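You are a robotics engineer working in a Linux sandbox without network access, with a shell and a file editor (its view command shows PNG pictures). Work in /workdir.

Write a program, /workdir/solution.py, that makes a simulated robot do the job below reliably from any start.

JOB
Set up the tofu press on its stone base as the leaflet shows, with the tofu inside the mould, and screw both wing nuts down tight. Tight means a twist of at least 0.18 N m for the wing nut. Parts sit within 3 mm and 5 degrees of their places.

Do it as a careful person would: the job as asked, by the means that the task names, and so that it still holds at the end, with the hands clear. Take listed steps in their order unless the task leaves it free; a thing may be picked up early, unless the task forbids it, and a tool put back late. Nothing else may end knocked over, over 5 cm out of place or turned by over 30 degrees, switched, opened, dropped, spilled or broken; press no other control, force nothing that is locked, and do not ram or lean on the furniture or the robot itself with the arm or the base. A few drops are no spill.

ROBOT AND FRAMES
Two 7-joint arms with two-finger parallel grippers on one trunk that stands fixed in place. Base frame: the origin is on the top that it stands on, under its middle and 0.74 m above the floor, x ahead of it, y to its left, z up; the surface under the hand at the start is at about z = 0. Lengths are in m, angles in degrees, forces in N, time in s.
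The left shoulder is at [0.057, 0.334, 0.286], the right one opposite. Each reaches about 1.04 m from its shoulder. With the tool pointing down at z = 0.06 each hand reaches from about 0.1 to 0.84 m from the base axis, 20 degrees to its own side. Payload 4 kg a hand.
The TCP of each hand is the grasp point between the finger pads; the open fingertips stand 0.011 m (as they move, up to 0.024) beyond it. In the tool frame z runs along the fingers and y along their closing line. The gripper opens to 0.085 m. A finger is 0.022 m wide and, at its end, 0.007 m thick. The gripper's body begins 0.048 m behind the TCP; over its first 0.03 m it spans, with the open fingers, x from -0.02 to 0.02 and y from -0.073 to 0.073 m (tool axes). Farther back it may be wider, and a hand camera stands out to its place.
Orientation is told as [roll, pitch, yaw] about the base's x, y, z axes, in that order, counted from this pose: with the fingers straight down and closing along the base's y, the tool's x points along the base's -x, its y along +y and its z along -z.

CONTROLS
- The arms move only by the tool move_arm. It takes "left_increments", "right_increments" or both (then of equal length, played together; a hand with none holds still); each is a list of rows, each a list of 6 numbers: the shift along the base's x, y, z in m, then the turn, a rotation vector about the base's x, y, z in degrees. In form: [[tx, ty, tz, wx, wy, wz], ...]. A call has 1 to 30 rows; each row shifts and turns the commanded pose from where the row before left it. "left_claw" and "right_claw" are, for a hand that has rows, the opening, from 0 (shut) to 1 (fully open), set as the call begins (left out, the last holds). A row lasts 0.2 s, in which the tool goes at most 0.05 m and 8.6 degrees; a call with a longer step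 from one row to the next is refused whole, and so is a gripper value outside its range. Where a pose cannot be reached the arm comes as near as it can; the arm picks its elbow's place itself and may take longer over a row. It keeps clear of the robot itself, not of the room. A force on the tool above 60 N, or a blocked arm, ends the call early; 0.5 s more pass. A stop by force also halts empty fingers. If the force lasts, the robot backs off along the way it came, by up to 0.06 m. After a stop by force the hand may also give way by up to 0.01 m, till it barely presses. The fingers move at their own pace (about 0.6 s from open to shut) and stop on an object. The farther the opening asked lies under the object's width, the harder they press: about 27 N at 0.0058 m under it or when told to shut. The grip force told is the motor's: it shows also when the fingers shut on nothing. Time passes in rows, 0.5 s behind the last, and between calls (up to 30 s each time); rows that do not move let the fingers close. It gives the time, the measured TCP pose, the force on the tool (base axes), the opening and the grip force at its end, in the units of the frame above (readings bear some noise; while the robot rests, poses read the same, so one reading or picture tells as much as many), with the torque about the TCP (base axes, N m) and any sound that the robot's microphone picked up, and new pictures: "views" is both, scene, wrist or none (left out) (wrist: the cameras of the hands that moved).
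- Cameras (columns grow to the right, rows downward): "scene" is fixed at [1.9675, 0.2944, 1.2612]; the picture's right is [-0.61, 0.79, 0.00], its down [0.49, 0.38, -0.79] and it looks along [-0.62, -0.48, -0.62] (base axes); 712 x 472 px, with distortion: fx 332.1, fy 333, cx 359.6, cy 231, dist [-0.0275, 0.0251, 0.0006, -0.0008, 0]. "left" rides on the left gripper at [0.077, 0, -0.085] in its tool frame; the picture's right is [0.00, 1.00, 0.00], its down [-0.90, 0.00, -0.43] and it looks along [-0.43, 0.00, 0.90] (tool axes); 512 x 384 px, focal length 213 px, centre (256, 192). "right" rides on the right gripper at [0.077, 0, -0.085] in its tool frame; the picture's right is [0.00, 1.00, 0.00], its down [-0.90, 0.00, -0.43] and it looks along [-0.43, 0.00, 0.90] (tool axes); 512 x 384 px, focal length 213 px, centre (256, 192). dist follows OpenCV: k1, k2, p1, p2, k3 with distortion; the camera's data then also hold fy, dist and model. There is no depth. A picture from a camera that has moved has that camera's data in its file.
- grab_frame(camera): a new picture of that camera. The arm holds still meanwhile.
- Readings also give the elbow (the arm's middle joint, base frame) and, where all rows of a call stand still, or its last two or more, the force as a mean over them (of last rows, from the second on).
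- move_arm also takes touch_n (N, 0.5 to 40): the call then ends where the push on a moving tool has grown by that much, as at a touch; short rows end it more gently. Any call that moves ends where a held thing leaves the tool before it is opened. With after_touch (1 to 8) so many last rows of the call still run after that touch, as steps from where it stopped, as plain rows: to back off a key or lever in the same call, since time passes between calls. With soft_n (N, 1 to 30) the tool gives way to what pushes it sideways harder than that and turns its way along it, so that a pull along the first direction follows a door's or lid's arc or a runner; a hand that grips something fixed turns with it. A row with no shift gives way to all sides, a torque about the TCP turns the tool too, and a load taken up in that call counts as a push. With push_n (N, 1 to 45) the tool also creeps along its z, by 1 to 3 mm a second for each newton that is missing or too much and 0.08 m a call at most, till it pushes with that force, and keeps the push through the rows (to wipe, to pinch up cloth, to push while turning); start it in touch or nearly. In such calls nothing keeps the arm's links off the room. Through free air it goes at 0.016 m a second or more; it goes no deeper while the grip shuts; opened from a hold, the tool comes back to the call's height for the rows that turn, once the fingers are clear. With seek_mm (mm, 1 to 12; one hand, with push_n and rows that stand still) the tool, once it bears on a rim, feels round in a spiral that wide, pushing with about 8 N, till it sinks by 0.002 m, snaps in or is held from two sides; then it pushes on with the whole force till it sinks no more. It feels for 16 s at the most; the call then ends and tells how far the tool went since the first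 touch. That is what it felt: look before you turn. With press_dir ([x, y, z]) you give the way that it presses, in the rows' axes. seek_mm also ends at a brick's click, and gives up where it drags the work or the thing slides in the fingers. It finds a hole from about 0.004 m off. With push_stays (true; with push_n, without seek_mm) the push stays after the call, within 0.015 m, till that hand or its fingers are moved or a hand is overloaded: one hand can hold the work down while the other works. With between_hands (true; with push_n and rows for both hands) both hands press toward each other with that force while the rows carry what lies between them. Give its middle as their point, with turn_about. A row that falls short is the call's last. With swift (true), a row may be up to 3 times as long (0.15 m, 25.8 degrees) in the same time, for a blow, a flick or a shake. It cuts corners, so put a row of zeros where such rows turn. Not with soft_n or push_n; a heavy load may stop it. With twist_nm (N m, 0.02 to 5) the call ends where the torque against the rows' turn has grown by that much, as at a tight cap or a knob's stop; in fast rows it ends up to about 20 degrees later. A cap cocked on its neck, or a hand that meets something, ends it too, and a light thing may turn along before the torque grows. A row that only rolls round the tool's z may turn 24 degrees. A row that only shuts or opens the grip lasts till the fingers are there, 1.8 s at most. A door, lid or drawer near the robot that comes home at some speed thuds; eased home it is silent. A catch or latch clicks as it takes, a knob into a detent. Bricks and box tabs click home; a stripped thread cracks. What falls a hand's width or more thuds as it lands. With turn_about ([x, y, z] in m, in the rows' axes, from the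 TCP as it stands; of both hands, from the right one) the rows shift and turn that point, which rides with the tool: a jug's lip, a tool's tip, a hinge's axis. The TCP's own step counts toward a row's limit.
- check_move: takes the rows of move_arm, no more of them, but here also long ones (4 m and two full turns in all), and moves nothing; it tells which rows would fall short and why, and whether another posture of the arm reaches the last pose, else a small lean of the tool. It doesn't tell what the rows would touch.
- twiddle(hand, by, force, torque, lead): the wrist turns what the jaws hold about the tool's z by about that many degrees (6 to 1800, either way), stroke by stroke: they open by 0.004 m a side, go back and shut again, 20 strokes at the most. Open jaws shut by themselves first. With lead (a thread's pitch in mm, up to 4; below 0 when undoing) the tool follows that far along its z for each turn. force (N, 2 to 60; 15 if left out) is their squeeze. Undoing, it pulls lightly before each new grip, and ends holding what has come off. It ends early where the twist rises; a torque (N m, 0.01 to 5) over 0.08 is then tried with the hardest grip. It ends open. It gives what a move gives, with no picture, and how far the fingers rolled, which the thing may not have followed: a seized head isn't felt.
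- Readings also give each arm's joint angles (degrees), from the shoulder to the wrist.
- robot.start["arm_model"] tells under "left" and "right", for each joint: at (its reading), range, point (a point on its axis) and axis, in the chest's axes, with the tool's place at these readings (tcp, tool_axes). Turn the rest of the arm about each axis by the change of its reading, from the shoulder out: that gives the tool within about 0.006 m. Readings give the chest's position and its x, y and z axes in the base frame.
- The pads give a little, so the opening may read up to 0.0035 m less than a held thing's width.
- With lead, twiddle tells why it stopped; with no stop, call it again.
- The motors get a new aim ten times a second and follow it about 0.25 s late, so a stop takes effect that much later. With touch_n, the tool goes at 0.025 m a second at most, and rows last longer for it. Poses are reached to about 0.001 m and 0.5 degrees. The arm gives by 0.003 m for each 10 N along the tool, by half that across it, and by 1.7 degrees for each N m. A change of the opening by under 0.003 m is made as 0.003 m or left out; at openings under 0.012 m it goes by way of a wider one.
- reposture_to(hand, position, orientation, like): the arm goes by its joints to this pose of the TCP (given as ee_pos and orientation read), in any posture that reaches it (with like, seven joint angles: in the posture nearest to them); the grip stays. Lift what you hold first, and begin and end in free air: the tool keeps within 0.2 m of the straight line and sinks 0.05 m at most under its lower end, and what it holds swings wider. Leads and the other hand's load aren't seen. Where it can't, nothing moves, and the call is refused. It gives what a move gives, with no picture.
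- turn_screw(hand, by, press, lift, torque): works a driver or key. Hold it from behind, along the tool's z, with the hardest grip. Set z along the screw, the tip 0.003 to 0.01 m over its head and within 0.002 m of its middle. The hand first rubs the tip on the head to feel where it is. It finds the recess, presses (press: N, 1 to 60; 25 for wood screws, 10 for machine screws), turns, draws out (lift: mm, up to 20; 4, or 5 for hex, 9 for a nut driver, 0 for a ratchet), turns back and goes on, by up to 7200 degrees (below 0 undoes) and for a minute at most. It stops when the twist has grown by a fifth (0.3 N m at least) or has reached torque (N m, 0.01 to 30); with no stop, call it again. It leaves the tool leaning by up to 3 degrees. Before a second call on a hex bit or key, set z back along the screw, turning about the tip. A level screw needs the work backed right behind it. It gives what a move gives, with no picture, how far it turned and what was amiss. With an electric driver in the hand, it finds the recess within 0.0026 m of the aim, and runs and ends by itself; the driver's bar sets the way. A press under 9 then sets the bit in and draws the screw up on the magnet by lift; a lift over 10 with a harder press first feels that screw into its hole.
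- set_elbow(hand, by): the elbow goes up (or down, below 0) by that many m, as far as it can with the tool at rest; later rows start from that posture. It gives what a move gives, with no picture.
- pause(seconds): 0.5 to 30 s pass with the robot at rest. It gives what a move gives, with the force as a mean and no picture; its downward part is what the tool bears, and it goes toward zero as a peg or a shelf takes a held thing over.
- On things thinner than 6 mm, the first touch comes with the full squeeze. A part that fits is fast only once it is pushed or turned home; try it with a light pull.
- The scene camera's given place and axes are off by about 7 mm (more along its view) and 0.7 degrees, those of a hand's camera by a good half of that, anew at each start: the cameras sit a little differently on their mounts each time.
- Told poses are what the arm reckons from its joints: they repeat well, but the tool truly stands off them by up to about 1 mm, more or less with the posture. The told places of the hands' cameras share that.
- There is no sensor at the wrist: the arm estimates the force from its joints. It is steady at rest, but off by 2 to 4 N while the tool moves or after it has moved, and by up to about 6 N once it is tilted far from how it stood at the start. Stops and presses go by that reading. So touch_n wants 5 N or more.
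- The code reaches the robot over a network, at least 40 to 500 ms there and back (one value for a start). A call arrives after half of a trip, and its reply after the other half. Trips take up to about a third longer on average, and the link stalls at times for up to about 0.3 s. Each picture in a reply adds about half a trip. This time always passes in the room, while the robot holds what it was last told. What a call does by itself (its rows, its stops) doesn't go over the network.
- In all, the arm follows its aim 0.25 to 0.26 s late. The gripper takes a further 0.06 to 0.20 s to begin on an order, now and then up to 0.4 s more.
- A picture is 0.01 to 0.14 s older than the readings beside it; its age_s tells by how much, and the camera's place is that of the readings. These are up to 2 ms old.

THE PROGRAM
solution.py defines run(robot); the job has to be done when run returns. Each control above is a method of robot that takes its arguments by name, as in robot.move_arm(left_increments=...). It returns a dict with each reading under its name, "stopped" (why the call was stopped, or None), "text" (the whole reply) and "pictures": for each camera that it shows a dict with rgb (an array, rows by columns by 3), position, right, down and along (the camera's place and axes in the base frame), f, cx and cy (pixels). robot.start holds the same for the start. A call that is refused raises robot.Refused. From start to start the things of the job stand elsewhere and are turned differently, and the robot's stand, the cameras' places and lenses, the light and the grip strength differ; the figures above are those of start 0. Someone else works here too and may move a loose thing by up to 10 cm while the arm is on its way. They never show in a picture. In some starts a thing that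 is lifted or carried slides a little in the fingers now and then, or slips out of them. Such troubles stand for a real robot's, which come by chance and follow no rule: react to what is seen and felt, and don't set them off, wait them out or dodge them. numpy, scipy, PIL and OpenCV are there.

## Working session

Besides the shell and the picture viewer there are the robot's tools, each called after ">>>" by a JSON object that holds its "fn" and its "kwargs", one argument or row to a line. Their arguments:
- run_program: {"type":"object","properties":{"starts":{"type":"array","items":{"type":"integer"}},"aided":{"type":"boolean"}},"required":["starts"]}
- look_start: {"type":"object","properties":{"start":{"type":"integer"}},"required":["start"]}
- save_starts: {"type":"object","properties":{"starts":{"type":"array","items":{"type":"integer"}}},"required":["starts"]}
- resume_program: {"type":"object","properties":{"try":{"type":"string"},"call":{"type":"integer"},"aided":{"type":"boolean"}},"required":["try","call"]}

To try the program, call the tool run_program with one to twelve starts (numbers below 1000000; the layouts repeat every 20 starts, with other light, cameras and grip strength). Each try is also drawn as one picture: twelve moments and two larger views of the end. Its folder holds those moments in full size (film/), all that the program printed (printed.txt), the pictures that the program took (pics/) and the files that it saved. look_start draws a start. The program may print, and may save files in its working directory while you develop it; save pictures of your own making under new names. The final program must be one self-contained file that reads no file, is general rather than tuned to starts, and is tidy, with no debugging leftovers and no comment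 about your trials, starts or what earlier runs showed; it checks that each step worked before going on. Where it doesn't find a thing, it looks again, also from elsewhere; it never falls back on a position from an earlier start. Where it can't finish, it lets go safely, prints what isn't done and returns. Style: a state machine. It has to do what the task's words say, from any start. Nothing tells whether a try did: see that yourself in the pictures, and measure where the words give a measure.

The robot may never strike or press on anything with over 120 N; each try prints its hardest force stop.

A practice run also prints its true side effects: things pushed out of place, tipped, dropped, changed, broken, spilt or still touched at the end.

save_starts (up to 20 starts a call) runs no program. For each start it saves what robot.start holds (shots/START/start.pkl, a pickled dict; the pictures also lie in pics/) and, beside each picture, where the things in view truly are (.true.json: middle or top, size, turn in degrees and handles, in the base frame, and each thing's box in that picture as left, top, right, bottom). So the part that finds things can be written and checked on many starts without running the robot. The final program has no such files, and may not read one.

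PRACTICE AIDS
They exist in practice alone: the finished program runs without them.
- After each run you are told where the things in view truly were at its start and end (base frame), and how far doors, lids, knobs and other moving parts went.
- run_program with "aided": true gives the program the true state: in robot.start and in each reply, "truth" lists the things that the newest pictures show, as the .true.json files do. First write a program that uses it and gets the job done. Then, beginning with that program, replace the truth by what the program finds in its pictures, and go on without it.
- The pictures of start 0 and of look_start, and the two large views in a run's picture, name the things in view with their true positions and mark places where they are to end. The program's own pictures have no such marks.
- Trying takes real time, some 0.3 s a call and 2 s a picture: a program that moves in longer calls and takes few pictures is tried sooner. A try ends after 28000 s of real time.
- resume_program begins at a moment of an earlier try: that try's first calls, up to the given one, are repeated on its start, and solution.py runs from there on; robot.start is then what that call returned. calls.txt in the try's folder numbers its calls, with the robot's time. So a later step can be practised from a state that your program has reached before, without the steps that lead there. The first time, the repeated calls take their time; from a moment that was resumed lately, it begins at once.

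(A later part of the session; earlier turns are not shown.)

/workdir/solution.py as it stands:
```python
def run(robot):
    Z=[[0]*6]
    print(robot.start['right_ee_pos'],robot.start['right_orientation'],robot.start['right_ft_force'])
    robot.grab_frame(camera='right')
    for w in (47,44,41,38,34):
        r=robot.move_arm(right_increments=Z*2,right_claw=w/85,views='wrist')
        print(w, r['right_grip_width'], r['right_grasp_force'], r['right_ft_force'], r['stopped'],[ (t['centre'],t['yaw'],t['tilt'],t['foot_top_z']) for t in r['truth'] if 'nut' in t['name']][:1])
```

```bash
cd /workdir && cat src/f_bench.py src/g_parts.py
```

```text
# ---------------------------------------------------------------- what is known of the table

Look = namedtuple("Look", "redness yellowness brightness")
ANY = (-9, 9)
GREY, WOOD = Look((-0.1, 0.12), (-0.15, 0.16), (0.5, 9)), Look((0.12, 0.6), (0.12, 0.7), ANY)
LOOKS = {"base": Look(ANY, ANY, ANY), "tofu": GREY, "leaflet": Look((-0.1, 0.2), (-0.15, 0.24), (0.7, 9)),
         "tray": Look(ANY, ANY, (0, 0.65))}

RACKS = {"long board": (0,), "short board": (0,), "crossbar": (-0.065, 0.065)}
LYING = turn(X, 90)
RESTS = {"wing nut": [LYING @ turn(Z, NUT_ROLL), LYING @ turn(Z, -NUT_ROLL), LYING, np.eye(3)]}


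def resting(kind, rotation, spot, ground):
    """The pose at which a thing, turned so, lies on the ground with its middle over the spot."""
    shape = model(kind)
    middle = rotation @ shape.centre
    return pose((spot[0] - middle[0], spot[1] - middle[1], ground - (shape.corners @ rotation[2]).min()), rotation)


def rest_poses(kind, spot, ground, rests=None):
    """Poses over a spot in all the ways that the thing can be turned about the upright."""
    step = np.clip(np.degrees(4 * MM / model(kind).radius), 2, 12)
    poses = []
    for rest in rests or RESTS.get(kind, [np.eye(3)]):
        upright = abs(rest[2, 2]) > 0.99
        yaws = [0] if upright and kind == "block" else np.arange(0, 180 if upright else 360, step)
        poses += [resting(kind, turn(Z, yaw) @ rest, spot, ground) for yaw in yaws]
    return poses


def levelled(place, height):
    return flat_pose(*place[:2, 3], height, heading(place[:3, 0]))


def looks_right(views, thing, scene):
    redness, yellowness, brightness = tint(views, thing, scene)
    if len(redness) < 5:
        return False
    if thing.kind == "wing nut":
        return np.mean(yellowness - 1.5 * redness > 0.3) > 0.2
    ranges = LOOKS.get(thing.kind, WOOD)
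    return all(low < np.median(values) < high for values, (low, high) in zip((redness, yellowness, brightness), ranges))


def borne_out(thing):
    """The support above which a close picture counts as showing the thing. Shiny brass shows few of its edges."""
    return 0.4 if thing.kind == "wing nut" else 0.55


def clearance(shape, place, things):
    """About the least gap between a shape and the things or the table; below 0 where they overlap."""
    points = apply(place, np.vstack([shape.points, shape.corners]))
    least = points[:, 2].min()
    for thing in things:
        near = points[np.linalg.norm(points - thing.centre, axis=1) < thing.shape.radius + 0.03]
        if len(near):
            theirs = apply(inverse(place) @ thing.pose, thing.shape.points[::1 + len(thing.shape.points) // 900])
            least = min(least, -thing.shape.depth(apply(inverse(thing.pose), near)).max(), -shape.depth(theirs).max())
    return least


class Bench:
    """What has been found: furnishings, loose parts, the press (its base and what sits on it), places to avoid."""

    def __init__(self):
        self.furnishings, self.loose, self.press = [], [], []
        self.keep_out = []

    @property
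    def things(self):
        return self.furnishings + self.loose + self.press

    @property
    def base(self):
        return self.press[0]

    def others(self, thing):
        return [other for other in self.things if other is not thing]

    def seated(self, kind):
        """Poses of the parts of a kind that sit on the base, in its frame."""
        return [inverse(self.base.pose) @ part.pose for part in self.press if part.kind == kind]

    def ground(self, spot):
        for tray in self.furnishings:
            if tray.kind == "tray" and tray.shape.depth(apply(inverse(tray.pose), [[*spot[:2], 2.5 * MM]]))[0] > 0:
                return TRAY_FLOOR * MM
        return 0.0

    def is_free(self, shape, place, margin, ignoring):
        things = [thing for thing in self.things + self.keep_out if thing is not ignoring]
        return clearance(shape, place, things) > margin * MM

    def detect(self, views, kind, poses, reach, count=4):
        """Searches the views for a thing not yet known. Returns (support, thing) for the likely finds, best first."""
        known = [thing for thing in self.things if thing.kind != "tray"]
        finds = []
        for place in search(views, model(kind), poses, reach, count, known):
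            thing = Thing(kind, place)
            fit(views, [Body([thing], (5, 5, 3), (0.5, 0.5, 5))], self.things, view_play=(0.05, 0.005))
            if looks_right(views, thing, self.things):
                finds.append((support(views, thing, self.things), thing))
        return sorted(finds, key=lambda find: -find[0])

    def press_body(self, mm=2.0, degrees=0.5):
        return Body(self.press, (mm, mm, 0.7), (0.08, 0.08, degrees), expected=levelled(self.base.pose, 0))

    def follow_press(self, views, reach=0.02):
        """Finds the press anew near its last place. Returns whether the views bear it out."""
        swings = np.arange(-2, 3) * 2 if reach < 0.05 else np.arange(-90, 90, 2.5)
        poses = [levelled(self.base.pose, 0) @ flat_pose(0, 0, 0, swing) for swing in swings]
        before = self.base.pose
        self.press_body().move(twist_between(before, search(views, self.base.shape, poses, reach)[0]))
        fit(views, [self.press_body(5, 3)], self.things, reaches=(5, 4, 3, 3, 2, 2))
        if support(views, self.base, self.things) > 0.55:
            return True
        self.press_body().move(twist_between(self.base.pose, before))
        return False


# ---------------------------------------------------------------- how each part is gripped and where it goes

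ORDER = ["drain board", "tofu", "long board", "long board", "short board", "short board",
         "pressing board", "block", "crossbar", "wing nut", "wing nut"]

# gates: the heights above its seat at which a part enters a close fit; play: its sideways room there (mm).
Fit = namedtuple("Fit", "gates play")
FITS = {"drain board": Fit((6,), 1.5), "tofu": Fit((1,), 1.5), "long board": Fit((20, 12, 8), 1.0),
        "short board": Fit((60, 30), 0.7), "pressing board": Fit((16,), 1.3), "block": Fit((27,), 1.0),
        "crossbar": Fit((32,), 0.6), "wing nut": Fit((11,), 0.6)}
SETTING_DOWN = Fit((1,), 3.0)

# hand: the hand's pose in the part's frame; width: between the pads (mm); on_ground: the tips touch down first.
Grip = namedtuple("Grip", "hand width cost on_ground", defaults=[False])
TOFU_SQUEEZED = 45.5


def grip_at(tips, width, rotation, cost):
    """A grip with the middle of the fingertips at tips (mm)."""
    return Grip(pose((tips - rotation[:, 2] * finger_reach(width)) * MM, rotation), width, cost)


def top_grips(tips, width, leans, yaws=(0, 180), frame=np.eye(3), cost=0):
    """Grips from above (in a turned frame), best lean first, whose lowest corner is as deep as tips."""
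    return [grip_at(np.add(tips, frame[:, 2] * 11 * np.sin(np.radians(abs(lean)))), width,
                    frame @ hand_rotation(yaw, lean), cost + rank)
            for rank, lean in enumerate(leans) for yaw in yaws]


def nut_grips():
    """By the wing tips: from above if it stands, from a side if it lies. To shift it, also along its axis."""
    found = top_grips((0, 0, 8), NUT_SPAN, (0, 12, -12), (90, 270))
    for side, roll in product(SIGNS, (0, NUT_ROLL, -NUT_ROLL)):
        level = turn(Z, roll) @ turn(X, -90 * side)
        for rank, lean in enumerate((-14, -22, -7, -30, 14)):
            along = 16.5 + np.sign(lean) * (11 * np.cos(np.radians(lean)) - 2) + 35 / lean
            tips = level @ (0, 0, -7) + (0, 0, along)
            found += [grip._replace(on_ground=True)
                      for grip in top_grips(tips, NUT_SPAN - abs(roll) / 13, (lean,), (90 * side,), level, rank)]
        for rank, (offset, depth) in enumerate(((0, 4.5), (3, 4.5), (-3, 4.5), (0, 1))):
            found += [grip for lean in (0, 16, -16) for grip in
                      top_grips(level @ (offset, 0, -depth) + (0, 0, 9.7), 19.4, (lean,), frame=level,
                                cost=5 + rank + abs(lean) / 20)]
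    return found


@cache
def grips(kind):
    all_round = range(0, 360, 30)
    if kind == "drain board":
        return [grip for side in SIGNS for grip in top_grips((0, 46.85 * side, 17.5), 13.7, (0, 10, -10))]
    if kind == "tofu":
        return top_grips((0, 0, 8), 52, (10, 20, 0, -15))
    if kind == "long board":
        return top_grips((0, 0, 46.5), 10, (5, 12, -5, -12))
    if kind == "short board":
        return [grip for yaw, end in ((0, 1), (180, -1)) for rank, lean in enumerate((18, -18))
                for grip in top_grips((8 * end * np.sign(lean), 0, 46), 10, (lean,), (yaw,), cost=3 * rank)]
    if kind == "pressing board":
        return top_grips((0, 0, 19), 15, (0, 10, -10, 20, -20), all_round)
    if kind == "block":
        return top_grips((0, 0, 12), 42, (0, 10, -10, 20, -20), all_round)
    if kind == "crossbar":
        return top_grips((0, 0, 2), 28, (18, 10, 0))
    return nut_grips()


def seats(bench, kind):
    """The poses, in the base's frame, at which a part may end, judged by the parts that sit there already."""
    def on(below, x, y, z):
        return levelled(below, below[2, 3]) @ pose((x * MM, y * MM, z * MM))

    def middle(poses):
        return np.mean([place[:3, 3] for place in poses], axis=0)

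    if kind == "drain board":
        places = [on(np.eye(4), 0, 0, RECESS_FLOOR)]
    elif kind == "tofu":
        places = [on(*bench.seated("drain board"), 0, 0, SLAT_TOP)]
    elif kind == "long board":
        places = [on(*bench.seated("drain board"), 0, 34 * side, PLATE_TOP) for side in SIGNS]
        for first in bench.seated(kind):
            taken, free = sorted(places, key=lambda place: gap(place, first)[0])
            places = [shifted(free, np.clip(first[:3, 3] - taken[:3, 3], -0.5 * MM, 0.5 * MM) * (1, 1, 0))]
    elif kind == "short board":
        places = []
        for end in SIGNS:
            a, b = (apply(board, (0.055 * end * np.sign(board[0, 0]), 0, 0)) for board in bench.seated("long board"))
            across = 90 + np.clip(wrap(heading(b - a) - 90, 180), -0.7, 0.7)
            places.append(flat_pose(*(a + b) / 2, across))
        places = [place for place in places if all(gap(place, other)[0] > 0.02 for other in bench.seated(kind))]
    elif kind == "pressing board":
        sides, ends = bench.seated("long board"), bench.seated("short board")
        yaw = np.mean([wrap(heading(side[:3, 0]), 180) for side in sides])
        places = [flat_pose(middle(ends)[0], middle(sides)[1], bench.seated("tofu")[0][2, 3] + 36 * MM, yaw)]
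    elif kind == "block":
        places = [on(*bench.seated("pressing board"), 0, 0, 10) @ flat_pose(0, 0, 0, yaw) for yaw in (0, 60, 120)]
    elif kind == "crossbar":
        places = [flat_pose(0, 0, max(bench.seated("block")[0][2, 3] + 36 * MM, SHOULDER * MM))]
    else:
        places = [flat_pose(STUD_X * MM * end, 0, (STUD_TOP - FITS[kind].gates[0]) * MM, yaw)
                  for end in SIGNS for yaw in range(0, 180, 20)
                  if all(nut[0, 3] * end < 0 for nut in bench.seated(kind))]
    return [place @ flat_pose(0, 0, 0, yaw) for place in places for yaw in (0, 180)]


def misfit(part, goal):
    """How far the part's underside lies beside the goal's at its worst point, and how far above it at most (mm)."""
    heights = part.shape.corners @ goal[2, :3]
    corners = part.shape.corners[heights < heights.min() + MM]
    if part.kind in ("block", "wing nut"):
        corners = np.zeros((1, 3))
    error = (apply(part.pose, corners) - apply(goal, corners)) / MM
    return np.linalg.norm(error[:, :2], axis=1).max(), error[:, 2].max()
```

```bash
cd /workdir && cat src/h_job.py
```

```text
# ---------------------------------------------------------------- choosing grips and ways

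Move = namedtuple("Move", "arm grip goal is_seat")


class Planner:
    """Finds grips and ways for an arm and a part, such that the joints are at ease and nothing is hit."""

    def __init__(self, bench, arm, part):
        self.bench, self.arm, self.part = bench, arm, part

    def is_clear(self, place, opening, margin, hold=None):
        """Whether the hand at a pose, and the part if it is held, stay margin mm off all else."""
        held = None if hold is None else self.part
        return (self.bench.is_free(hand_model(round(opening)), place, margin, held)
                and (held is None or self.bench.is_free(held.shape, place @ hold, margin, held)))

    def way(self, start, goal, opening, hold=None):
        """Waypoints up from start, across at the lowest clear height, and down to goal."""
        for height in np.arange(max(start[2, 3], goal[2, 3]), 0.5, 0.02):
            ends = [shifted(place, Z * (height - place[2, 3])) for place in (start, goal)]
            if all(self.is_clear(place, opening, 12, hold)
                   for place in self.arm.route(ends[1:], stride=0.025, swing=15, start=ends[0])):
                return [*ends, goal]
        raise Trouble("there is no clear way for the hand")

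    def strain(self, grip, place, lift):
        """A cost for the joints of lowering the part to a pose by lift mm; infinite if they cannot."""
        slack = min(self.arm.slack(shifted(place @ grip.hand, rise * MM * Z)) for rise in (0, lift))
        return 100 / slack if slack > 4 else np.inf

    def has_room(self, grip, place, lift):
        hand = hand_model(round(grip.width + 9))
        return all(self.bench.is_free(hand, shifted(place @ grip.hand, rise * MM * Z), 0.8, self.part)
                   for rise in np.linspace(0, lift, 4))

    def best_move(self, start, goals, lift):
        """The best (grip, goal) that takes the part from start to one of the goals, or None."""
        options = []
        for grip in grips(self.part.kind):
            at_start = grip.cost + self.strain(grip, start, 50)
            if at_start < np.inf and (start @ grip.hand)[2, 2] < -0.5:
                options += [(at_start + self.strain(grip, goal, lift) + gap(start, goal)[1] / 90, grip, goal)
                            for goal in goals]
        room = {}
        for cost, grip, goal in sorted(options, key=lambda option: option[0]):
            if cost < np.inf:
                if id(grip) not in room:
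                    room[id(grip)] = self.has_room(grip, start, 45)
                if room[id(grip)] and self.has_room(grip, goal, lift):
                    return grip, goal
        return None

    def fitting(self, start):
        base, kind = self.bench.base.pose, self.part.kind
        return self.best_move(start, [base @ seat for seat in seats(self.bench, kind)], FITS[kind].gates[0] + 30)

    def spare_spots(self):
        """Level spots within easy reach where nothing else is near."""
        probe = Shape([cylinder(2000 * self.part.shape.radius + 50, (2, 10))], spacing=10)
        spots = [(x, y * self.arm.side) for x in np.arange(0.34, 0.56, 0.02) for y in np.arange(0.14, 0.42, 0.02)]
        spots.sort(key=lambda spot: np.hypot(spot[0] - 0.46, abs(spot[1]) - 0.26))
        free = (spot for spot in spots
                if self.bench.is_free(probe, pose((*spot, self.bench.ground(spot))), 0, self.part))
        return list(islice(free, 0, 30, 10))

    def shifting(self):
        """A (grip, pose) that sets the part down such that it can be fitted from there, or None."""
        kind = self.part.kind
        for spot in self.spare_spots():
            places = [resting(kind, turn(Z, yaw) @ rest, spot, self.bench.ground(spot))
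                      for rest in RESTS.get(kind, [np.eye(3)])[:1] for yaw in range(0, 360, 30)]
            found = self.best_move(self.part.pose, [place for place in places if self.fitting(place)], 40)
            if found:
                return found
        return None


# ---------------------------------------------------------------- the job, as a state machine

class Job:
    """Each state is a method that does one thing, checks it, and returns the next state."""

    PATIENCE = 14
    SIDES = {"right": ["drain board", "tofu", "pressing board", "block", "wing nut"],
             "left": ["crossbar", "long board", "long board", "short board", "short board", "wing nut"]}

    def __init__(self, robot):
        self.robot = robot
        self.arms = [Arm(robot, "right"), Arm(robot, "left")]
        self.arm = self.arms[1]
        self.uncalibrated = list(self.arms)
        self.bench = Bench()
        self.todo = list(ORDER)
        self.part = self.move = self.hold = None
        self.holds = []
        self.troubles = self.surveys = self.attempts = 0

    def run(self):
        state = self.next_part
        while state:
            try:
                note(state.__name__, self.todo[:1])
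                state = state()
            except (Trouble, self.robot.Refused) as trouble:
                print(f"{self.todo[0]}: {trouble}")
                self.troubles += 1
                state = self.recover if self.troubles <= self.PATIENCE else None

    # ------------------------------------------------------------ moving about

    @property
    def planner(self):
        return Planner(self.bench, self.arm, self.part)

    def travel(self, goal, opening=None):
        waypoints = self.planner.way(self.arm.pose, goal, opening or self.arm.opening, self.hold)
        if not self.arm.can_reach(waypoints):
            raise Trouble(f"the {self.arm.name} arm cannot reach its goal")
        self.arm.go(*waypoints, opening=opening, stride=0.035 if self.hold is None else 0.02)

    def use(self, arm):
        if arm is not self.arm:
            self.park()
        self.arm = arm

    def park(self):
        self.travel(pose((0.40, 0.46 * self.arm.side, 0.30), hand_rotation(90 * self.arm.side)), FULL_OPENING)

    def look_at(self, target, distance, angles):
        """Pictures of a target, each from about a (turn from the easiest yaw, slant) that the hand can take."""
        views = []
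        for swing, slant in angles:
            yaw = self.arm.easy_yaw(pose(target)) - self.arm.side * swing
            options = (viewing_pose(target, yaw + dy, slant + ds, distance + dd)
                       for dd in (0, 0.04, 0.08) for dy in (0, 25, -25, 50, -50) for ds in (0, 12, 24, -12))
            for place in options:
                if self.arm.slack(place) > 10 and self.planner.is_clear(place, FULL_OPENING, 17):
                    self.travel(place, FULL_OPENING)
                    views.append(self.arm.look())
                    break
        if not views:
            raise Trouble("the hand finds no place to look from")
        return views

    def overview(self):
        """Pictures of the table on the side of the arm, from other places each time."""
        arm, views = self.arm, []
        nudge = np.array([(0, 0), (0, 0), (0.05, -0.06), (-0.02, 0.06), (0.04, 0.03)][self.surveys % 5])
        self.surveys += 1
        for spot, yaw in (((0.52, 0.28), 35), ((0.44, 0.20), 90), ((0.44, 0.28), 140)):
            x, y = spot + nudge
            self.travel(viewing_pose(np.array([x, y * arm.side, 0]), yaw * arm.side, 18, 0.44), FULL_OPENING)
            views.append(arm.look())
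        return views

    # ------------------------------------------------------------ states: finding things

    def get_bearings(self):
        """Finds the base and the things on one side, and learns how that side's camera sits on its hand."""
        bench, arm = self.bench, self.uncalibrated[0]
        self.use(arm)
        views = self.overview()
        finds = [find for view in views
                 for find in Bench().detect([view], "base", rest_poses("base", (0.52, 0), 0), 0.2, 2)]
        share, base = max(finds, key=lambda find: find[0], default=(0, None))
        note("base", share)
        if share < 0.5:
            raise Trouble("the stone base was not found")
        bench.press = [base]
        self.calibrate()
        self.uncalibrated.pop(0)
        for kind, poses, reach in (("leaflet", [flat_pose(0.2, 0, 0, yaw) for yaw in range(70, 111, 2)], 0.16),
                                   ("tray", rest_poses("tray", (0.48, 0.29 * arm.side), 0), 0.2)):
            if kind == "tray" or all(thing.kind != kind for thing in bench.furnishings):
                finds = bench.detect(views, kind, poses, reach, 6)
                note(kind, [round(f[0], 2) for f in finds], finds[0][1].centre * 1000 if finds else "")
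                bench.furnishings += [thing for share, thing in finds[:1] if share > 0.45]
        self.take_stock(views)
        edge = max([0.2] + [thing.centre[1] * arm.side + 0.075 for thing in bench.loose]
                   + [thing.centre[1] * arm.side + 0.16 for thing in bench.furnishings])
        bench.keep_out += [Thing("surroundings", pose((0.4, (edge + 0.2) * arm.side, 0)))]
        bench.keep_out += [Thing("rack", part.pose @ pose((x, 0, 5 * MM - part.pose[2, 3])))
                           for part in bench.loose if arm.name == "left" and part.kind in RACKS
                           for x in RACKS[part.kind]]
        return self.next_part

    def calibrate(self):
        """Looks at the base from all round, and finds the camera mount with which the pictures agree."""
        arm, base = self.arm, self.bench.base
        views = self.look_at(base.pose[:3, 3] + 0.05 * Z, 0.30, ((-100, 25), (-35, 15), (35, 40), (100, 5), (60, 15)))
        for view in views:
            poses = [levelled(base.pose, 0) @ flat_pose(0, 0, 0, swing) for swing in (-2, 0, 2)]
            view.error[:3] = base.pose[:3, 3] - search([view], base.shape, poses, 0.03)[0][:3, 3]
        body = Body([base], (30, 30, 0.7), (0.05, 0.05, 10), expected=levelled(base.pose, 0))
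        fit(views, [body], [], reaches=(7, 6, 5, 4, 3, 3), view_play=(6, 0.5))
        fit(views, [body], [], reaches=(3, 3, 2, 2, 2, 2), calibrate=arm)
        note("cal", [round(support([view], base, []), 2) for view in views], twist_between(CAMERA, arm.mount) * 1000)
        if len(views) < 3 or min(support([view], base, []) for view in views) < 0.5:
            arm.mount = CAMERA
            raise Trouble(f"the pictures of the {arm.name} camera do not agree")
        arm.outline_margin = 1.5 * MM
        arm.grey = np.median(np.vstack([view.sample(view.project(apply(base.pose, base.shape.core[:16]))[0])
                                        for view in views]), axis=0)

    def take_stock(self, views, wanted=()):
        """Finds the loose parts that are still to be fitted on this arm's side."""
        bench, side = self.bench, self.arm.side
        bench.loose = [part for part in bench.loose if part.pose[1, 3] * side < 0]
        for kind in self.SIDES[self.arm.name] + list(wanted):
            if sum(part.kind == kind for part in bench.loose) < self.todo.count(kind):
                poses = rest_poses(kind, (0.46, 0.27 * side), (13 if kind == "crossbar" else 3) * MM)
                finds = bench.detect(views, kind, poses, 0.27)
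                note(kind, [round(f[0], 2) for f in finds], finds[0][1].centre * 1000 if finds else "")
                bench.loose += [part for share, part in finds[:1] if share > 0.42]

    def next_part(self):
        if self.uncalibrated:
            return self.get_bearings
        if not self.todo:
            return self.finish
        known = [part for part in self.bench.loose if part.kind == self.todo[0]]
        if not known:
            return self.look_around
        self.part = max(known, key=lambda part: (part is self.part, part.pose[1, 3] * self.arm.side > 0))
        self.use(self.arms[int(self.part.pose[1, 3] > 0)])
        return self.examine

    def look_around(self):
        """Searches both sides of the table for the next part."""
        kind = self.todo[0]
        for arm in sorted(self.arms, key=lambda arm: (kind not in self.SIDES[arm.name], arm is not self.arm)):
            self.use(arm)
            self.take_stock(self.overview(), [kind])
            if any(part.kind == kind for part in self.bench.loose):
                return self.next_part
        raise Trouble("it is nowhere to be seen")

    def examine(self):
        """Takes a close look at the part from two sides."""
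        part, bench = self.part, self.bench
        views = self.look_at(part.centre, 0.14 + 0.6 * part.shape.radius, ((50, 22), (-50, 22)))
        poses = [pose(part.pose[:3, 3], turn(Z, swing) @ part.pose[:3, :3]) for swing in (0, -3, 3)]
        if part.kind == "wing nut":
            poses += rest_poses(part.kind, part.centre, bench.ground(part.centre))
        part.pose = search(views, part.shape, poses, 0.015)[0]
        spread = 8 if part.kind == "wing nut" else 2
        fit(views, [Body([part], (5, 5, 4), (spread, spread, 5))], bench.things, reaches=(5, 4, 4, 3, 2, 2))
        share = support(views, part, bench.things)
        note("examine", share, part.pose[:3, 3] * 1000, part.pose[2, :3], TRUTH(views[-1], part))
        for view in views:
            record(view, bench.things)
        if share > borne_out(part) and looks_right(views, part, bench.things):
            return self.plan
        bench.loose.remove(part)
        finds = bench.detect(views, part.kind, rest_poses(part.kind, part.centre, 3 * MM), 0.13)
        note("nearby", [round(f[0], 2) for f in finds])
        bench.loose += [thing for share, thing in finds[:1] if share > 0.45]
        raise Trouble("it is not where it was seen")

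    # ------------------------------------------------------------ states: fitting a part

    def plan(self):
        """Chooses how to take the part to its seat or, if no grip will do, to a spot where one will."""
        for is_seat in (True, False):
            planner = self.planner
            found = planner.fitting(self.part.pose) if is_seat else planner.shifting()
            if found:
                grip, goal = found
                self.move = Move(self.arm, grip, inverse(self.bench.base.pose) @ goal, is_seat)
                note("plan", is_seat, grip.cost, self.arm.slack(self.part.pose @ grip.hand), self.arm.slack(goal @ grip.hand))
                return self.pick
        raise Trouble("no grip is free")

    def pick(self):
        """Looks once more from just above, then grips the part and lifts it."""
        part, arm, grip = self.part, self.arm, self.move.grip
        self.travel(shifted(part.pose @ grip.hand, 0.06 * Z), grip.width + 9)
        view = arm.look()
        fit([view], [Body([part], (2, 2, 0.5), (0.3, 0.3, 2))], self.bench.things, view_play=(0.01, 0.001))
        share = support([view], part, self.bench.things)
        record(view, self.bench.things)
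        if share < borne_out(part) - 0.05:
            raise Trouble("it is no longer where it was seen")
        goal = part.pose @ grip.hand
        arm.go(shifted(goal, 0.035 * Z), stride=0.015)
        for rise in (4 * MM, 0):
            if arm.feel(shifted(goal, rise * Z)) and gap(arm.pose, goal)[0] > 2.5 * MM:
                raise Trouble("the fingers met something")
        if grip.on_ground:
            arm.feel(shifted(goal, -3 * MM * Z), touch=4, stride=0.001)
        arm.set_opening(TOFU_SQUEEZED if part.kind == "tofu" else 0)
        note("pick", share, twist_between(goal, arm.pose)[:3] * 1000, arm.opening, arm.squeeze)
        if not self.is_gripping():
            raise Trouble("the fingers did not close on it")
        astray = twist_between(np.eye(4), inverse(arm.look().hand) @ goal) * (1, 0, 1, 0, 1, 0)
        self.hold = twisted(np.eye(4), astray) @ inverse(grip.hand)
        self.holds = [self.hold]
        self.attempts = 0
        arm.go(shifted(arm.pose, 0.02 * Z), stride=0.006)
        self.watch(press=False)
        return self.carry

    def is_gripping(self):
        return abs(self.arm.opening - self.move.grip.width) < (9 if self.part.kind == "tofu" else 5)

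    def watch(self, press=True):
        """Measures in a new picture how the part sits in the hand, and where the press is."""
        part, bench, arm = self.part, self.bench, self.arm
        view = arm.look()
        if not self.is_gripping():
            raise Trouble("it slipped out of the fingers")
        if part.kind == "tofu":
            part.shape = model_tofu(round(arm.opening))
        part.pose = view.hand @ self.hold
        degrees = (8, 4, 4) if part.kind == "wing nut" else (1.5, 1, 2)
        bodies = [Body([part], (1, 1, 0.7), degrees, axes=view.hand[:3, :3])] + [bench.press_body()] * press
        fit([view], bodies, bench.things, reaches=(4, 3, 3, 2, 2), view_play=(0.01, 0.001))
        self.holds.append(inverse(view.hand) @ part.pose)
        change = twist_between(self.hold, self.holds[-1])
        self.hold = twisted(self.hold, np.median([twist_between(self.hold, hold) for hold in self.holds[-5:]], axis=0))
        part.pose = view.hand @ self.hold
        error = twist_between(self.move.goal, inverse(bench.base.pose) @ part.pose)
        note("  watch", support([view], part, bench.things), support([view], bench.base, bench.things), "chg",
             change[:3] * 1000, np.degrees(change[3:]), "err", error[:3] * 1000, np.degrees(error[3:]), "F", arm.force[2], TRUTH(view, part))
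        record(view, bench.things)
        return misfit(part, bench.base.pose @ self.move.goal)

    def hand_for(self, height):
        """The hand's pose that brings the part so many mm above its goal."""
        return self.bench.base.pose @ shifted(self.move.goal, height * MM * Z) @ inverse(self.hold)

    @property
    def fit(self):
        return FITS[self.part.kind] if self.move.is_seat else SETTING_DOWN

    def carry(self):
        self.travel(self.hand_for(self.fit.gates[0] + 16))
        return self.lower

    def lower(self):
        """Steers the part down by sight, in small steps wherever it is about to enter a close fit."""
        arm, (gates, play) = self.arm, self.fit
        aside, height = self.watch(self.move.is_seat)
        hovers = 0
        while height > 0.5:
            gate = max([gate for gate in gates if gate < height + 0.5], default=-9)
            lined_up = aside < play * (0.55 + 0.05 * hovers)
            if height - gate > 10:
                goal = self.hand_for(max(gate + 7, -1.5))
            elif height - gate > 3.2 or (height > gate and not lined_up):
                goal = self.hand_for(max(height - 2.7, gate + 1.5))
                goal = twisted(goal, twist_between(goal, arm.pose) * (0.35, 0.35, 0, 0.35, 0.35, 0.35))
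                hovers += height - gate < 3.2
            else:
                goal = shifted(arm.pose, min(gate - 2.5 - height, -2.5) * MM * Z)
            touched = arm.feel(goal, touch=5)
            aside, height = self.watch(self.move.is_seat)
            if touched and height > 2:
                note("BLOCKED", height)
                return self.try_again
            if touched:
                break
        return self.release

    def try_again(self):
        self.attempts += 1
        if self.attempts > 8:
            raise Trouble("it does not go home")
        self.arm.go(shifted(self.arm.pose, 8 * MM * Z), stride=0.004)
        return self.lower

    def release(self):
        arm = self.arm
        arm.set_opening(self.move.grip.width + 7)
        self.hold = None
        self.part.shape = model(self.part.kind)
        arm.go(shifted(arm.pose, 0.055 * Z), stride=0.01)
        return self.inspect if self.move.is_seat else self.examine

    def inspect(self):
        """Checks from two sides that the part sits where it should."""
        part, bench, seat = self.part, self.bench, self.move.goal
        views = self.look_at(part.centre, 0.15 + 0.6 * part.shape.radius, ((-45, 22), (45, 22)))
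        fit(views, [Body([part], 3, 3), bench.press_body()], bench.things)
        error = twist_between(seat, inverse(bench.base.pose) @ part.pose)
        note("INSPECT", part.kind, support(views, part, bench.things), error[:3] * 1000, np.degrees(error[3:]), TRUTH(views[-1], part))
        aside, height = misfit(part, bench.base.pose @ seat)
        for view in views:
            record(view, bench.things)
        if support(views, part, bench.things) < 0.4 or aside > 2.5 or abs(height) > 2.5:
            raise Trouble("it does not sit in its place")
        seen = inverse(bench.base.pose) @ part.pose
        part.pose = bench.base.pose @ levelled(seen, seat[2, 3])
        fit(views, [Body([part], (2, 2, 0.1), (0.05, 0.05, 2)), bench.press_body()], bench.things, reaches=(2, 2, 2))
        bench.loose.remove(part)
        bench.press.append(part)
        self.todo.pop(0)
        return self.next_part

    # ------------------------------------------------------------ states: trouble, and the end

    def recover(self):
        arm = self.arm
        if self.hold is not None and self.is_gripping():
            if self.attempts > 8:
                return None
            arm.go(shifted(arm.pose, 0.01 * Z), stride=0.005)
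            return self.carry
        self.hold = None
        if self.part:
            self.part.shape = model(self.part.kind)
        if arm.opening < FULL_OPENING - 2 and self.move:
            arm.set_opening(self.move.grip.width + 9)
            arm.go(shifted(arm.pose, 0.05 * Z), stride=0.012)
        return self.next_part

    def finish(self):
        self.park()


def run(robot):
    Job(robot).run()
```

```bash
cd /workdir && cat dev/dbg.py dev/res.py dev/show.py dev/pics.py dev/lib.py n; ls runs | tail -30; ls shots
```

```text
import pickle as _pickle, time as _time
np.set_printoptions(precision=2, suppress=True, linewidth=200)
import os, copy
_LOG, _OUT, _ROBOT, _JOB, _SNAP = [], [], [], [], {}
def _snap():
    j = _JOB[0]; b = j.bench
    _SNAP[_ROBOT[0].n] = copy.deepcopy(dict(todo=j.todo, arm=j.arms.index(j.arm), arms=[(a.mount, a.grey, a.offsets) for a in j.arms],
        bench={k: [(t.kind, t.pose) for t in getattr(b, k)] for k in ('furnishings', 'loose', 'press', 'keep_out')}))
def _restore(j, spy):
    n, s = _pickle.load(open('/workdir/resume.pkl', 'rb')); spy.n = n
    j.todo = s['todo']; j.arm = j.arms[s['arm']]; j.uncalibrated = []
    for a, (a.mount, a.grey, a.offsets) in zip(j.arms, s['arms']): a.outline_margin = 1.5 * MM
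    for k, L in s['bench'].items(): setattr(j.bench, k, [Thing(*t) for t in L])
def note(*a):
    if a[0] == 'next_part': _snap()
    _OUT.append('%4d ' % _ROBOT[0].n + ' '.join('%.2f' % x if isinstance(x, float) else str(x) for x in a).replace('np.float64',''))
def record(view, things):
    _LOG.append(dict(n=view.n, hand=view.arm.name, camera=view.camera, told=view.told, error=view.error, mount=view.arm.mount, things=[(t.kind, t.pose.copy()) for t in things]))
_NAMES={'stone press base':'base','drain board':'drain board','block of tofu':'tofu','pressing board':'pressing board','round pressure block':'block','press crossbar':'crossbar','long mould board':'long board','short mould board':'short board','wing nut':'wing nut'}
def TRUTH(view, part):
    T = [t for t in (_ROBOT[0].pics[view.n][2] or []) if _NAMES.get(t['name']) == part.kind]
    if not T: return ''
    t = min(T, key=lambda t: np.linalg.norm(t['centre'] - part.centre))
    return 'T%s/%d' % (np.int32(np.round((t['centre'] - part.centre) * 1000)), t['tilt'])
class _Spy:
    def __init__(s, robot):
        s.r = robot; s.Refused = robot.Refused; s.start = robot.start; s.n = 0; s.pics = {}; s.last = robot.start
    def __getattr__(s, name):
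        def call(**k):
            s.n += 1
            o = getattr(s.r, name)(**k)
            if name == 'grab_frame':
                s.pics[s.n] = (k['camera'], o['pictures'][k['camera']], o.get('truth'), {a: b for a, b in s.last.items() if a not in ('pictures', 'text', 'arm_model', 'truth')})
            elif name == 'check_move':
                if 'short' in o['text']: note('   check:', o['text'][:200])
            else:
                s.last = o
                if o['stopped'] and 'as much as was asked' not in o['stopped']: note('   stop:', o['stopped'])
                for line in o['text'].split('\n'):
                    if 'sound' in line or 'heard' in line: note('   SOUND', line)
            return o
        return call
_init = View.__init__
def _view_init(self, picture, arm):
    _init(self, picture, arm); self.n = _ROBOT[0].n
View.__init__ = _view_init
_print = print
def print(*a):
    note('PRINT', *a); _print(_ROBOT[0].n, *a)
_run = run
def run(robot):
    spy = _Spy(robot); _ROBOT[:] = [spy]; t0 = _time.process_time()
    try:
        _JOB.append(Job(spy))
        if os.path.exists('/workdir/resume.pkl') and robot.start['time'] > 1:
            _restore(_JOB[0], spy)
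        _JOB[0].run()
    finally:
        note('cpu', _time.process_time() - t0)
        open('notes.txt', 'w').write('\n'.join(_OUT) + '\n')
        _pickle.dump((spy.pics, _LOG), open('log.pkl', 'wb')); _pickle.dump(_SNAP, open('snap.pkl', 'wb'))
# res.py RUN CALL : embeds the job's knowledge at that call (a next_part moment) into solution.py for resume_program
import sys,glob,pickle,base64
run=sorted(glob.glob(f'/workdir/runs/{sys.argv[1]}*'))[-1]; S=pickle.load(open(run+'/snap.pkl','rb'))
if len(sys.argv)<3: print({k:v['todo'][:1] for k,v in S.items()}); sys.exit()
n=int(sys.argv[2]); s=open('/workdir/solution.py').read()
s=s.replace("os.path.exists('/workdir/resume.pkl') and ","").replace("_pickle.load(open('/workdir/resume.pkl', 'rb'))","_pickle.loads(%r)"%pickle.dumps((n,S[n])))
open('/workdir/solution.py','w').write(s); print(run,n,S[n]['todo'])
# usage: show.py run call [call...] -> overlay of the recorded things on pictures (or plain picture)
exec(open('/workdir/dev/lib.py').read())
import os
run=sys.argv[1]; run=run if os.path.isdir(run) else sorted(glob.glob(f'/workdir/runs/{run}*'))[-1]
P,R=pickle.load(open(run+'/log.pkl','rb')); R={r['n']:r for r in R}
def view(n):
    h,p,t,s=P[n]; a=FakeArm(h); a.opening=min(85,s[h+'_grip_width']*1000); a.outline_margin=1.5*MM; a.grey=np.ones(3); v=View(p,a); v.rgb=p['rgb']; v.truth=t; v.state=s; things=[]
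    ms=[r['mount'] for r in R.values() if r['hand']==h]
    if ms: a.mount=ms[-1]
    if n in R:
        a.mount=R[n]['mount']; v.error=R[n]['error']; things=[Thing(k,T) for k,T in R[n]['things']]
    return v,things
if __name__=='__main__' and len(sys.argv)>2:
    ims=[]; sc=float(os.environ.get('S',2)); crop=os.environ.get('C')
    for a in sys.argv[2:]:
        plain=a.endswith('p'); n=int(a.rstrip('p')); n=min(P,key=lambda k:abs(k-n))
        v,things=view(n); im=draw(v,[] if plain else things,scale=sc,crop=False)
        if crop:
            x0,y0,x1,y1=[int(int(c)*sc) for c in crop.split(',')]; im=im[y0:y1,x0:x1].copy()
        cv2.putText(im,str(n),(5,20),0,0.7,(0,0,255),2); ims.append(im)
    cv2.imwrite('/workdir/v/s.png',tile(ims,2100))
# pics.py RUN count x0,y0,x1,y1 scale : tiles the last pictures of a run
import cv2,glob,numpy as np,sys
run=sorted(glob.glob(f'/workdir/runs/{sys.argv[1]}*'))[-1]; n=int(sys.argv[2]); x0,y0,x1,y1=map(int,sys.argv[3].split(',')); sc=float(sys.argv[4])
f=sorted([p for p in glob.glob(run+'/pics/*.png') if 'scene' not in p],key=lambda p:int(p.split('/')[-1].split('_')[0]))[-n:]
ims=[]
for x in f:
    im=cv2.resize(cv2.imread(x)[y0:y1,x0:x1],None,fx=sc,fy=sc,interpolation=cv2.INTER_CUBIC); im=np.uint8(255*(im/255.)**.75); cv2.putText(im,x.split('/')[-1][:4],(5,15),0,.5,(0,0,255)); ims.append(im)
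k=max(1,min(len(ims),2000//ims[0].shape[1])); ims+=[ims[0]*0]*(-len(ims)%k)
cv2.imwrite('/workdir/v/s.png',np.vstack([np.hstack(ims[i:i+k]) for i in range(0,len(ims),k)]))
import glob,pickle,time,sys
exec(''.join(open(f).read() for f in sorted(glob.glob('/workdir/src/*.py'))))
np.set_printoptions(precision=2,suppress=True,linewidth=170)
class FakeArm:
    def __init__(s,name): s.name=name; s.mount=CAMERA; s.outline_margin=8*MM; s.opening=85
NAMES={'stone press base':'base','drain board':'drain board','block of tofu':'tofu','pressing board':'pressing board','round pressure block':'block','press crossbar':'crossbar','long mould board':'long board','short mould board':'short board','wing nut':'wing nut','mould board tray':'tray','tofu tray':'tray','tofu press leaflet':'leaflet'}
def load(path):
    L,T=pickle.load(open(path,'rb')); arms={h:FakeArm(h) for h in ('left','right')}; V=[]
    for tag,h,p,t,s in L:
        arms[h].opening=min(85,s[h+'_grip_width']*1000); v=View(p,arms[h]); v.tag=tag; v.rgb=p['rgb']; v.truth=t; v.state=s; V.append(v)
    return arms,V,[dict(t,kind=NAMES[t['name']]) for t in T if t['name'] in NAMES]
def draw(v,things,scale=3,scene=None,crop=True,hand=False,col=(0,255,0)):
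    im=cv2.resize(np.ascontiguousarray(v.rgb[:,:,::-1]),None,fx=scale,fy=scale,interpolation=cv2.INTER_CUBIC); A=[]
    for t in things:
        i=v.visible_edges(t,scene or things)
        if len(i): A.append(v.project(apply(t.pose,t.shape.points[i]))[0])
    if hand:
        sh=Shape(v.hand_shape.solids[2:],spacing=2); A.append(v.project(apply(v.hand,sh.points[v.facing_edges(sh,v.hand)]))[0].clip(-5,600))
    if not A: return im
    p=(np.vstack(A)+.5)*scale-.5
    for a in p: cv2.circle(im,tuple(np.round(a*8).astype(int)),6,col,-1,cv2.LINE_AA,3)
    if not crop: return im
    lo=np.maximum(p.min(0)-30,0).astype(int); hi=(p.max(0)+30).astype(int)
    return im[lo[1]:hi[1],lo[0]:hi[0]]
def tile(ims,W=2000):
    rows=[];cur=[];w=0
    for im in ims:
        if w+im.shape[1]>W and cur: rows.append(cur);cur=[];w=0
        cur.append(im);w+=im.shape[1]
    rows.append(cur); WW=max(sum(i.shape[1] for i in r) for r in rows); out=[]
    for r in rows:
        o=np.zeros((max(i.shape[0] for i in r),WW,3),np.uint8);x=0
        for i in r: o[:i.shape[0],x:x+i.shape[1]]=i;x+=i.shape[1]
        out.append(o)
    return np.vstack(out)
#!/bin/bash
# ./n run [from to] [grep -v pattern]: compact notes
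d=$(ls -d /workdir/runs/$1* | tail -1)
awk -v a=${2:-0} -v b=${3:-99999} '$1+0>=a && $1+0<=b' $d/notes.txt | sed -E "s/ +/ /g; s/\[ /[/g; s/ \]/]/g; s/\['//; s/'\]//" | grep -Ev "${4:-^$}" | cut -c1-170
003_start0
004_start0
005_start0
006_start0
007_start0
008_start0
009_start0
010_start21
010_start22
010_start24
010_start25
010_start27
010_start28
010_start30
010_start32
010_start33
010_start35
010_start37
010_start39
011_start0
012_start0
013_start0
014_start0
015_start0
016_start0
017_start0
018_start0
018_start1
018_start2
019_start0
0
1
10
11
12
13
14
15
16
17
18
19
2
3
4
5
6
7
8
9
```

```bash
cd /workdir && ls runs/019_start0 runs/019_start0/film runs/018_start1; cat shots/0/pics/*scene*.true.json 2>/dev/null | head -120; ls shots/0 shots/0/pics
```

```text
runs/018_start1:
calls.txt
film
film.png
log.pkl
notes.txt
pics
printed.txt
snap.pkl
solution.py

runs/019_start0:
calls.txt
film
film.png
pics
printed.txt
solution.py

runs/019_start0/film:
00_0s.png
01_26s.png
02_64s.png
03_99s.png
04_133s.png
05_170s.png
06_230s.png
07_289s.png
08_358s.png
09_445s.png
10_583s.png
11_707s.png
{"time_s": 0.0, "things": [{"name": "stone press base", "centre": [0.471, 0.059, 0.076], "size": [0.25, 0.15, 0.153], "yaw": -20.0, "tilt": 0, "foot_top_z": [0.0, 0.153], "box": [469, 231, 523, 277]}, {"name": "drain board", "centre": [0.558, -0.219, 0.019], "size": [0.168, 0.112, 0.028], "yaw": 88.0, "tilt": 0, "foot_top_z": [0.005, 0.033], "box": [424, 235, 461, 258]}, {"name": "block of tofu", "centre": [0.444, -0.264, 0.023], "size": [0.094, 0.052, 0.036], "yaw": 88.0, "tilt": 0, "foot_top_z": [0.005, 0.041], "box": [436, 224, 454, 238]}, {"name": "pressing board", "centre": [0.363, -0.261, 0.024], "size": [0.097, 0.055, 0.037], "yaw": 88.0, "tilt": 0, "foot_top_z": [0.005, 0.042],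 "box": [443, 221, 460, 232]}, {"name": "round pressure block", "centre": [0.446, -0.144, 0.023], "size": [0.042, 0.042, 0.036], "yaw": 88.0, "tilt": 0, "foot_top_z": [0.005, 0.041], "box": [459, 234, 468, 244]}, {"name": "press crossbar", "centre": [0.474, 0.45, 0.02], "size": [0.236, 0.028, 0.014], "yaw": -180.0, "tilt": 0, "foot_top_z": [0.013, 0.027], "box": [566, 274, 584, 308]}, {"name": "long mould board", "centre": [0.489, 0.33, 0.035], "size": [0.148, 0.01, 0.06], "yaw": 90.0, "tilt": 0, "foot_top_z": [0.005, 0.065], "box": [532, 268, 568, 291]}, {"name": "short mould board", "centre": [0.589, 0.33, 0.035], "size": [0.106, 0.01, 0.06], "yaw": 90.0, "tilt": 0, "foot_top_z": [0.005, 0.065], "box": [530, 282, 558, 301]}, {"name": "long mould board", "centre": [0.439, 0.33, 0.035], "size": [0.148, 0.01, 0.06], "yaw": 90.0, "tilt": 0, "foot_top_z": [0.005, 0.065], "box": [537, 262, 570, 283]}, {"name": "short mould board", "centre": [0.539, 0.33, 0.035], "size": [0.106, 0.01, 0.06], "yaw": 90.0, "tilt": 0, "foot_top_z": [0.005, 0.065], "box": [535, 276, 560, 291]}, {"name": "wing nut", "centre": [0.378, -0.115, 0.014], "size": [0.044, 0.018, 0.023], "yaw": 25.0, "tilt": 90, "foot_top_z": [0.005, 0.023]}, {"name": "wing nut", "centre": [0.342, 0.364, 0.014], "size": [0.044, 0.018, 0.023], "yaw": -170.0, "tilt": 90, "foot_top_z": [-0.002, 0.029], "box": [559, 265, 565, 273]}, {"name": "tofu press leaflet", "centre": [0.184, -0.015, 0.133], "size": [0.42, 0.193, 0.265], "yaw": 93.0, "tilt": 0, "foot_top_z": [0.0, 0.265], "box": [462, 177, 555, 250]}, {"name": "mould board tray", "centre": [0.474, 0.365, 0.009], "size": [0.26, 0.32, 0.017], "yaw": 90.0, "tilt": 0, "foot_top_z": [0.0, 0.017], "box": [520, 256, 590, 318]}, {"name": "tofu tray", "centre": [0.478, -0.216, 0.007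], "size": [0.26, 0.32, 0.013], "yaw": 88.0, "tilt": 0, "foot_top_z": [0.0, 0.013], "box": [416, 218, 481, 264]}]}shots/0:
pics
start.pkl

shots/0/pics:
000_left.json
000_left.png
000_left.true.json
000_right.json
000_right.png
000_right.true.json
000_scene.json
000_scene.png
000_scene.true.json
```

View /workdir/start0/pics/000_scene.png

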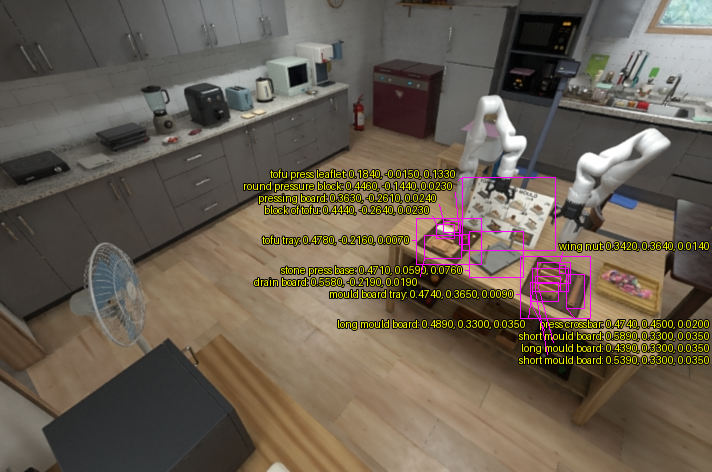

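```bash
cd /workdir && grep -l twiddle runs/*/calls.txt; for r in $(grep -l twiddle runs/*/calls.txt); do d=$(dirname $r); echo == $d; grep twiddle $r | head; tail -c 3500 $d/printed.txt; done; cat dev/ex4.py dev/ex5.py
```

```text
runs/007_start0/calls.txt
== runs/007_start0
81 163.4 s twiddle
83 225.3 s twiddle
85 283.1 s twiddle
[0.5689, 0.023, 0.1704] [-0.4, 0.5, 93.7] F [0.7, 0.6, -0.6] M [-0.06, 0.1, 0.04] w 0.0645 None 163.4 ['fingers rolled: 720.0', 'strokes: 5']
[([0.569, 0.023, 0.151], -176.0, [0.139, 0.162])]
[0.5691, 0.0234, 0.1685] [-0.4, 0.0, 44.3] F [-0.7, 2.1, 0.9] M [-0.29, 0.03, 0.0] w 0.0645 None 225.3 ['fingers rolled: 770.0', 'strokes: 5']
[([0.569, 0.023, 0.148], 135.0, [0.136, 0.159])]
[0.5687, 0.0237, 0.1635] [0.5, 0.8, 128.8] F [0.4, 1.1, 1.4] M [-0.02, 0.22, 0.37] w 0.0172 the grip shut on nothing 283.1 ['fingers rolled: 501.0', 'strokes: 4', 'stopped: the grip shut on nothing']
[([0.569, 0.023, 0.146], -22.0, [0.134, 0.158])]
def tip(w): return (11+np.sqrt(57.5**2-(w*500-5.5)**2)-44)/1000
def run(robot):
    e = Ex(robot); h='right'
    def mv(rows,**k):
        e.last=robot.move_arm(right_increments=rows,**k); L=e.last
        print(np.round(np.sum(rows,0),4),k,'->',L['right_ee_pos'],L['right_orientation'],'F',L['right_ft_force'],'M',L['right_moment'],'w',L['right_grip_width'],L['right_grasp_force'],L['stopped'],L['time'],{k:v for k,v in L.items() if 'sound' in k or 'mean' in k})
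    o=robot.check_move(right_increments=[[0,0,0.1,0,0,-170],[0,0,0,0,0,-170],[0.6,0,0,0,0,0],[-0.6,0,0,0,0,0]]); print({k:v for k,v in o.items() if k!='truth'})
    o=robot.check_move(right_increments=[[0,0,0.1,0,0,-170]]); print({k:v for k,v in o.items() if k!='truth'})
    o=robot.check_move(right_increments=[[0,0,0.1,0,0,100]]); print({k:v for k,v in o.items() if k!='truth'})
    e.go(h,[0.54,-0.48,0.1],down(-120))
    e.go(h,e.campose(h,[0.54,-0.493,0.15],down(-120)),down(-120));e.snap(h,'n')
    e.go(h,[0.54,-0.493,0.06],down(-210),claw=0.7);e.snap(h,'n')
    z=0.003+tip(0.018)
    e.go(h,[0.54,-0.493,z],down(-210),step=0.01); e.claw(h,0); e.snap(h,'hub'); e.claw(h,0.06)
    e.go(h,[0.54,-0.493,0.06],down(-210)); e.go(h,[0.54,-0.493,0.06],down(-120))
    z=0.008+tip(0.044)
    e.go(h,[0.54,-0.493,z],down(-120),step=0.01); e.claw(h,0); e.snap(h,'tips')
    e.go(h,[0.54,-0.493,0.25],down(-120))
    S=np.array([0.5691,0.0241,0.153+z])
    e.go(h,S+[0,0,0.06],down(-90)); e.go(h,S+[0,0,0.006],down(-90))
    for i in range(3):
        e.go(h,S+[0,0,0.006],down(-90))
    e.snap(h,'over')
    mv([[0,0,-0.001,0,0,0]]*14,touch_n=6); e.snap(h,'touch'); print(e.last['text'])
    for i in range(4):
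        mv([[0,0,-0.00016,0,0,-11]]*4); 
    print(e.last['text']); print([t for t in e.snap(h,'turned')['truth'] if t['name']=='wing nut'])
    mv([[0,0,0.001,0,0,0]]*2)
    mv([[0,0,-0.001,0,0,0]]*2)
def run(robot):
    e = Ex(robot); h='right'
    def show(L):
        e.last=L
        print(L['right_ee_pos'],L['right_orientation'],'F',L['right_ft_force'],'M',L['right_moment'],'w',L['right_grip_width'],L['stopped'],L['time'],[x for x in L['text'].split('\n') if not x.startswith(('left','right_','chest','time'))])
        print([(t['centre'],t['yaw'],t['foot_top_z']) for t in e.snap(h,'turned')['truth'] if t['name']=='wing nut' and t['centre'][2]>0.1])
    show(robot.twiddle(hand='right',by=720,lead=1.25,torque=0.25))
    show(robot.twiddle(hand='right',by=1800,lead=1.25,torque=0.25))
    show(robot.twiddle(hand='right',by=1800,lead=1.25,torque=0.25))
```

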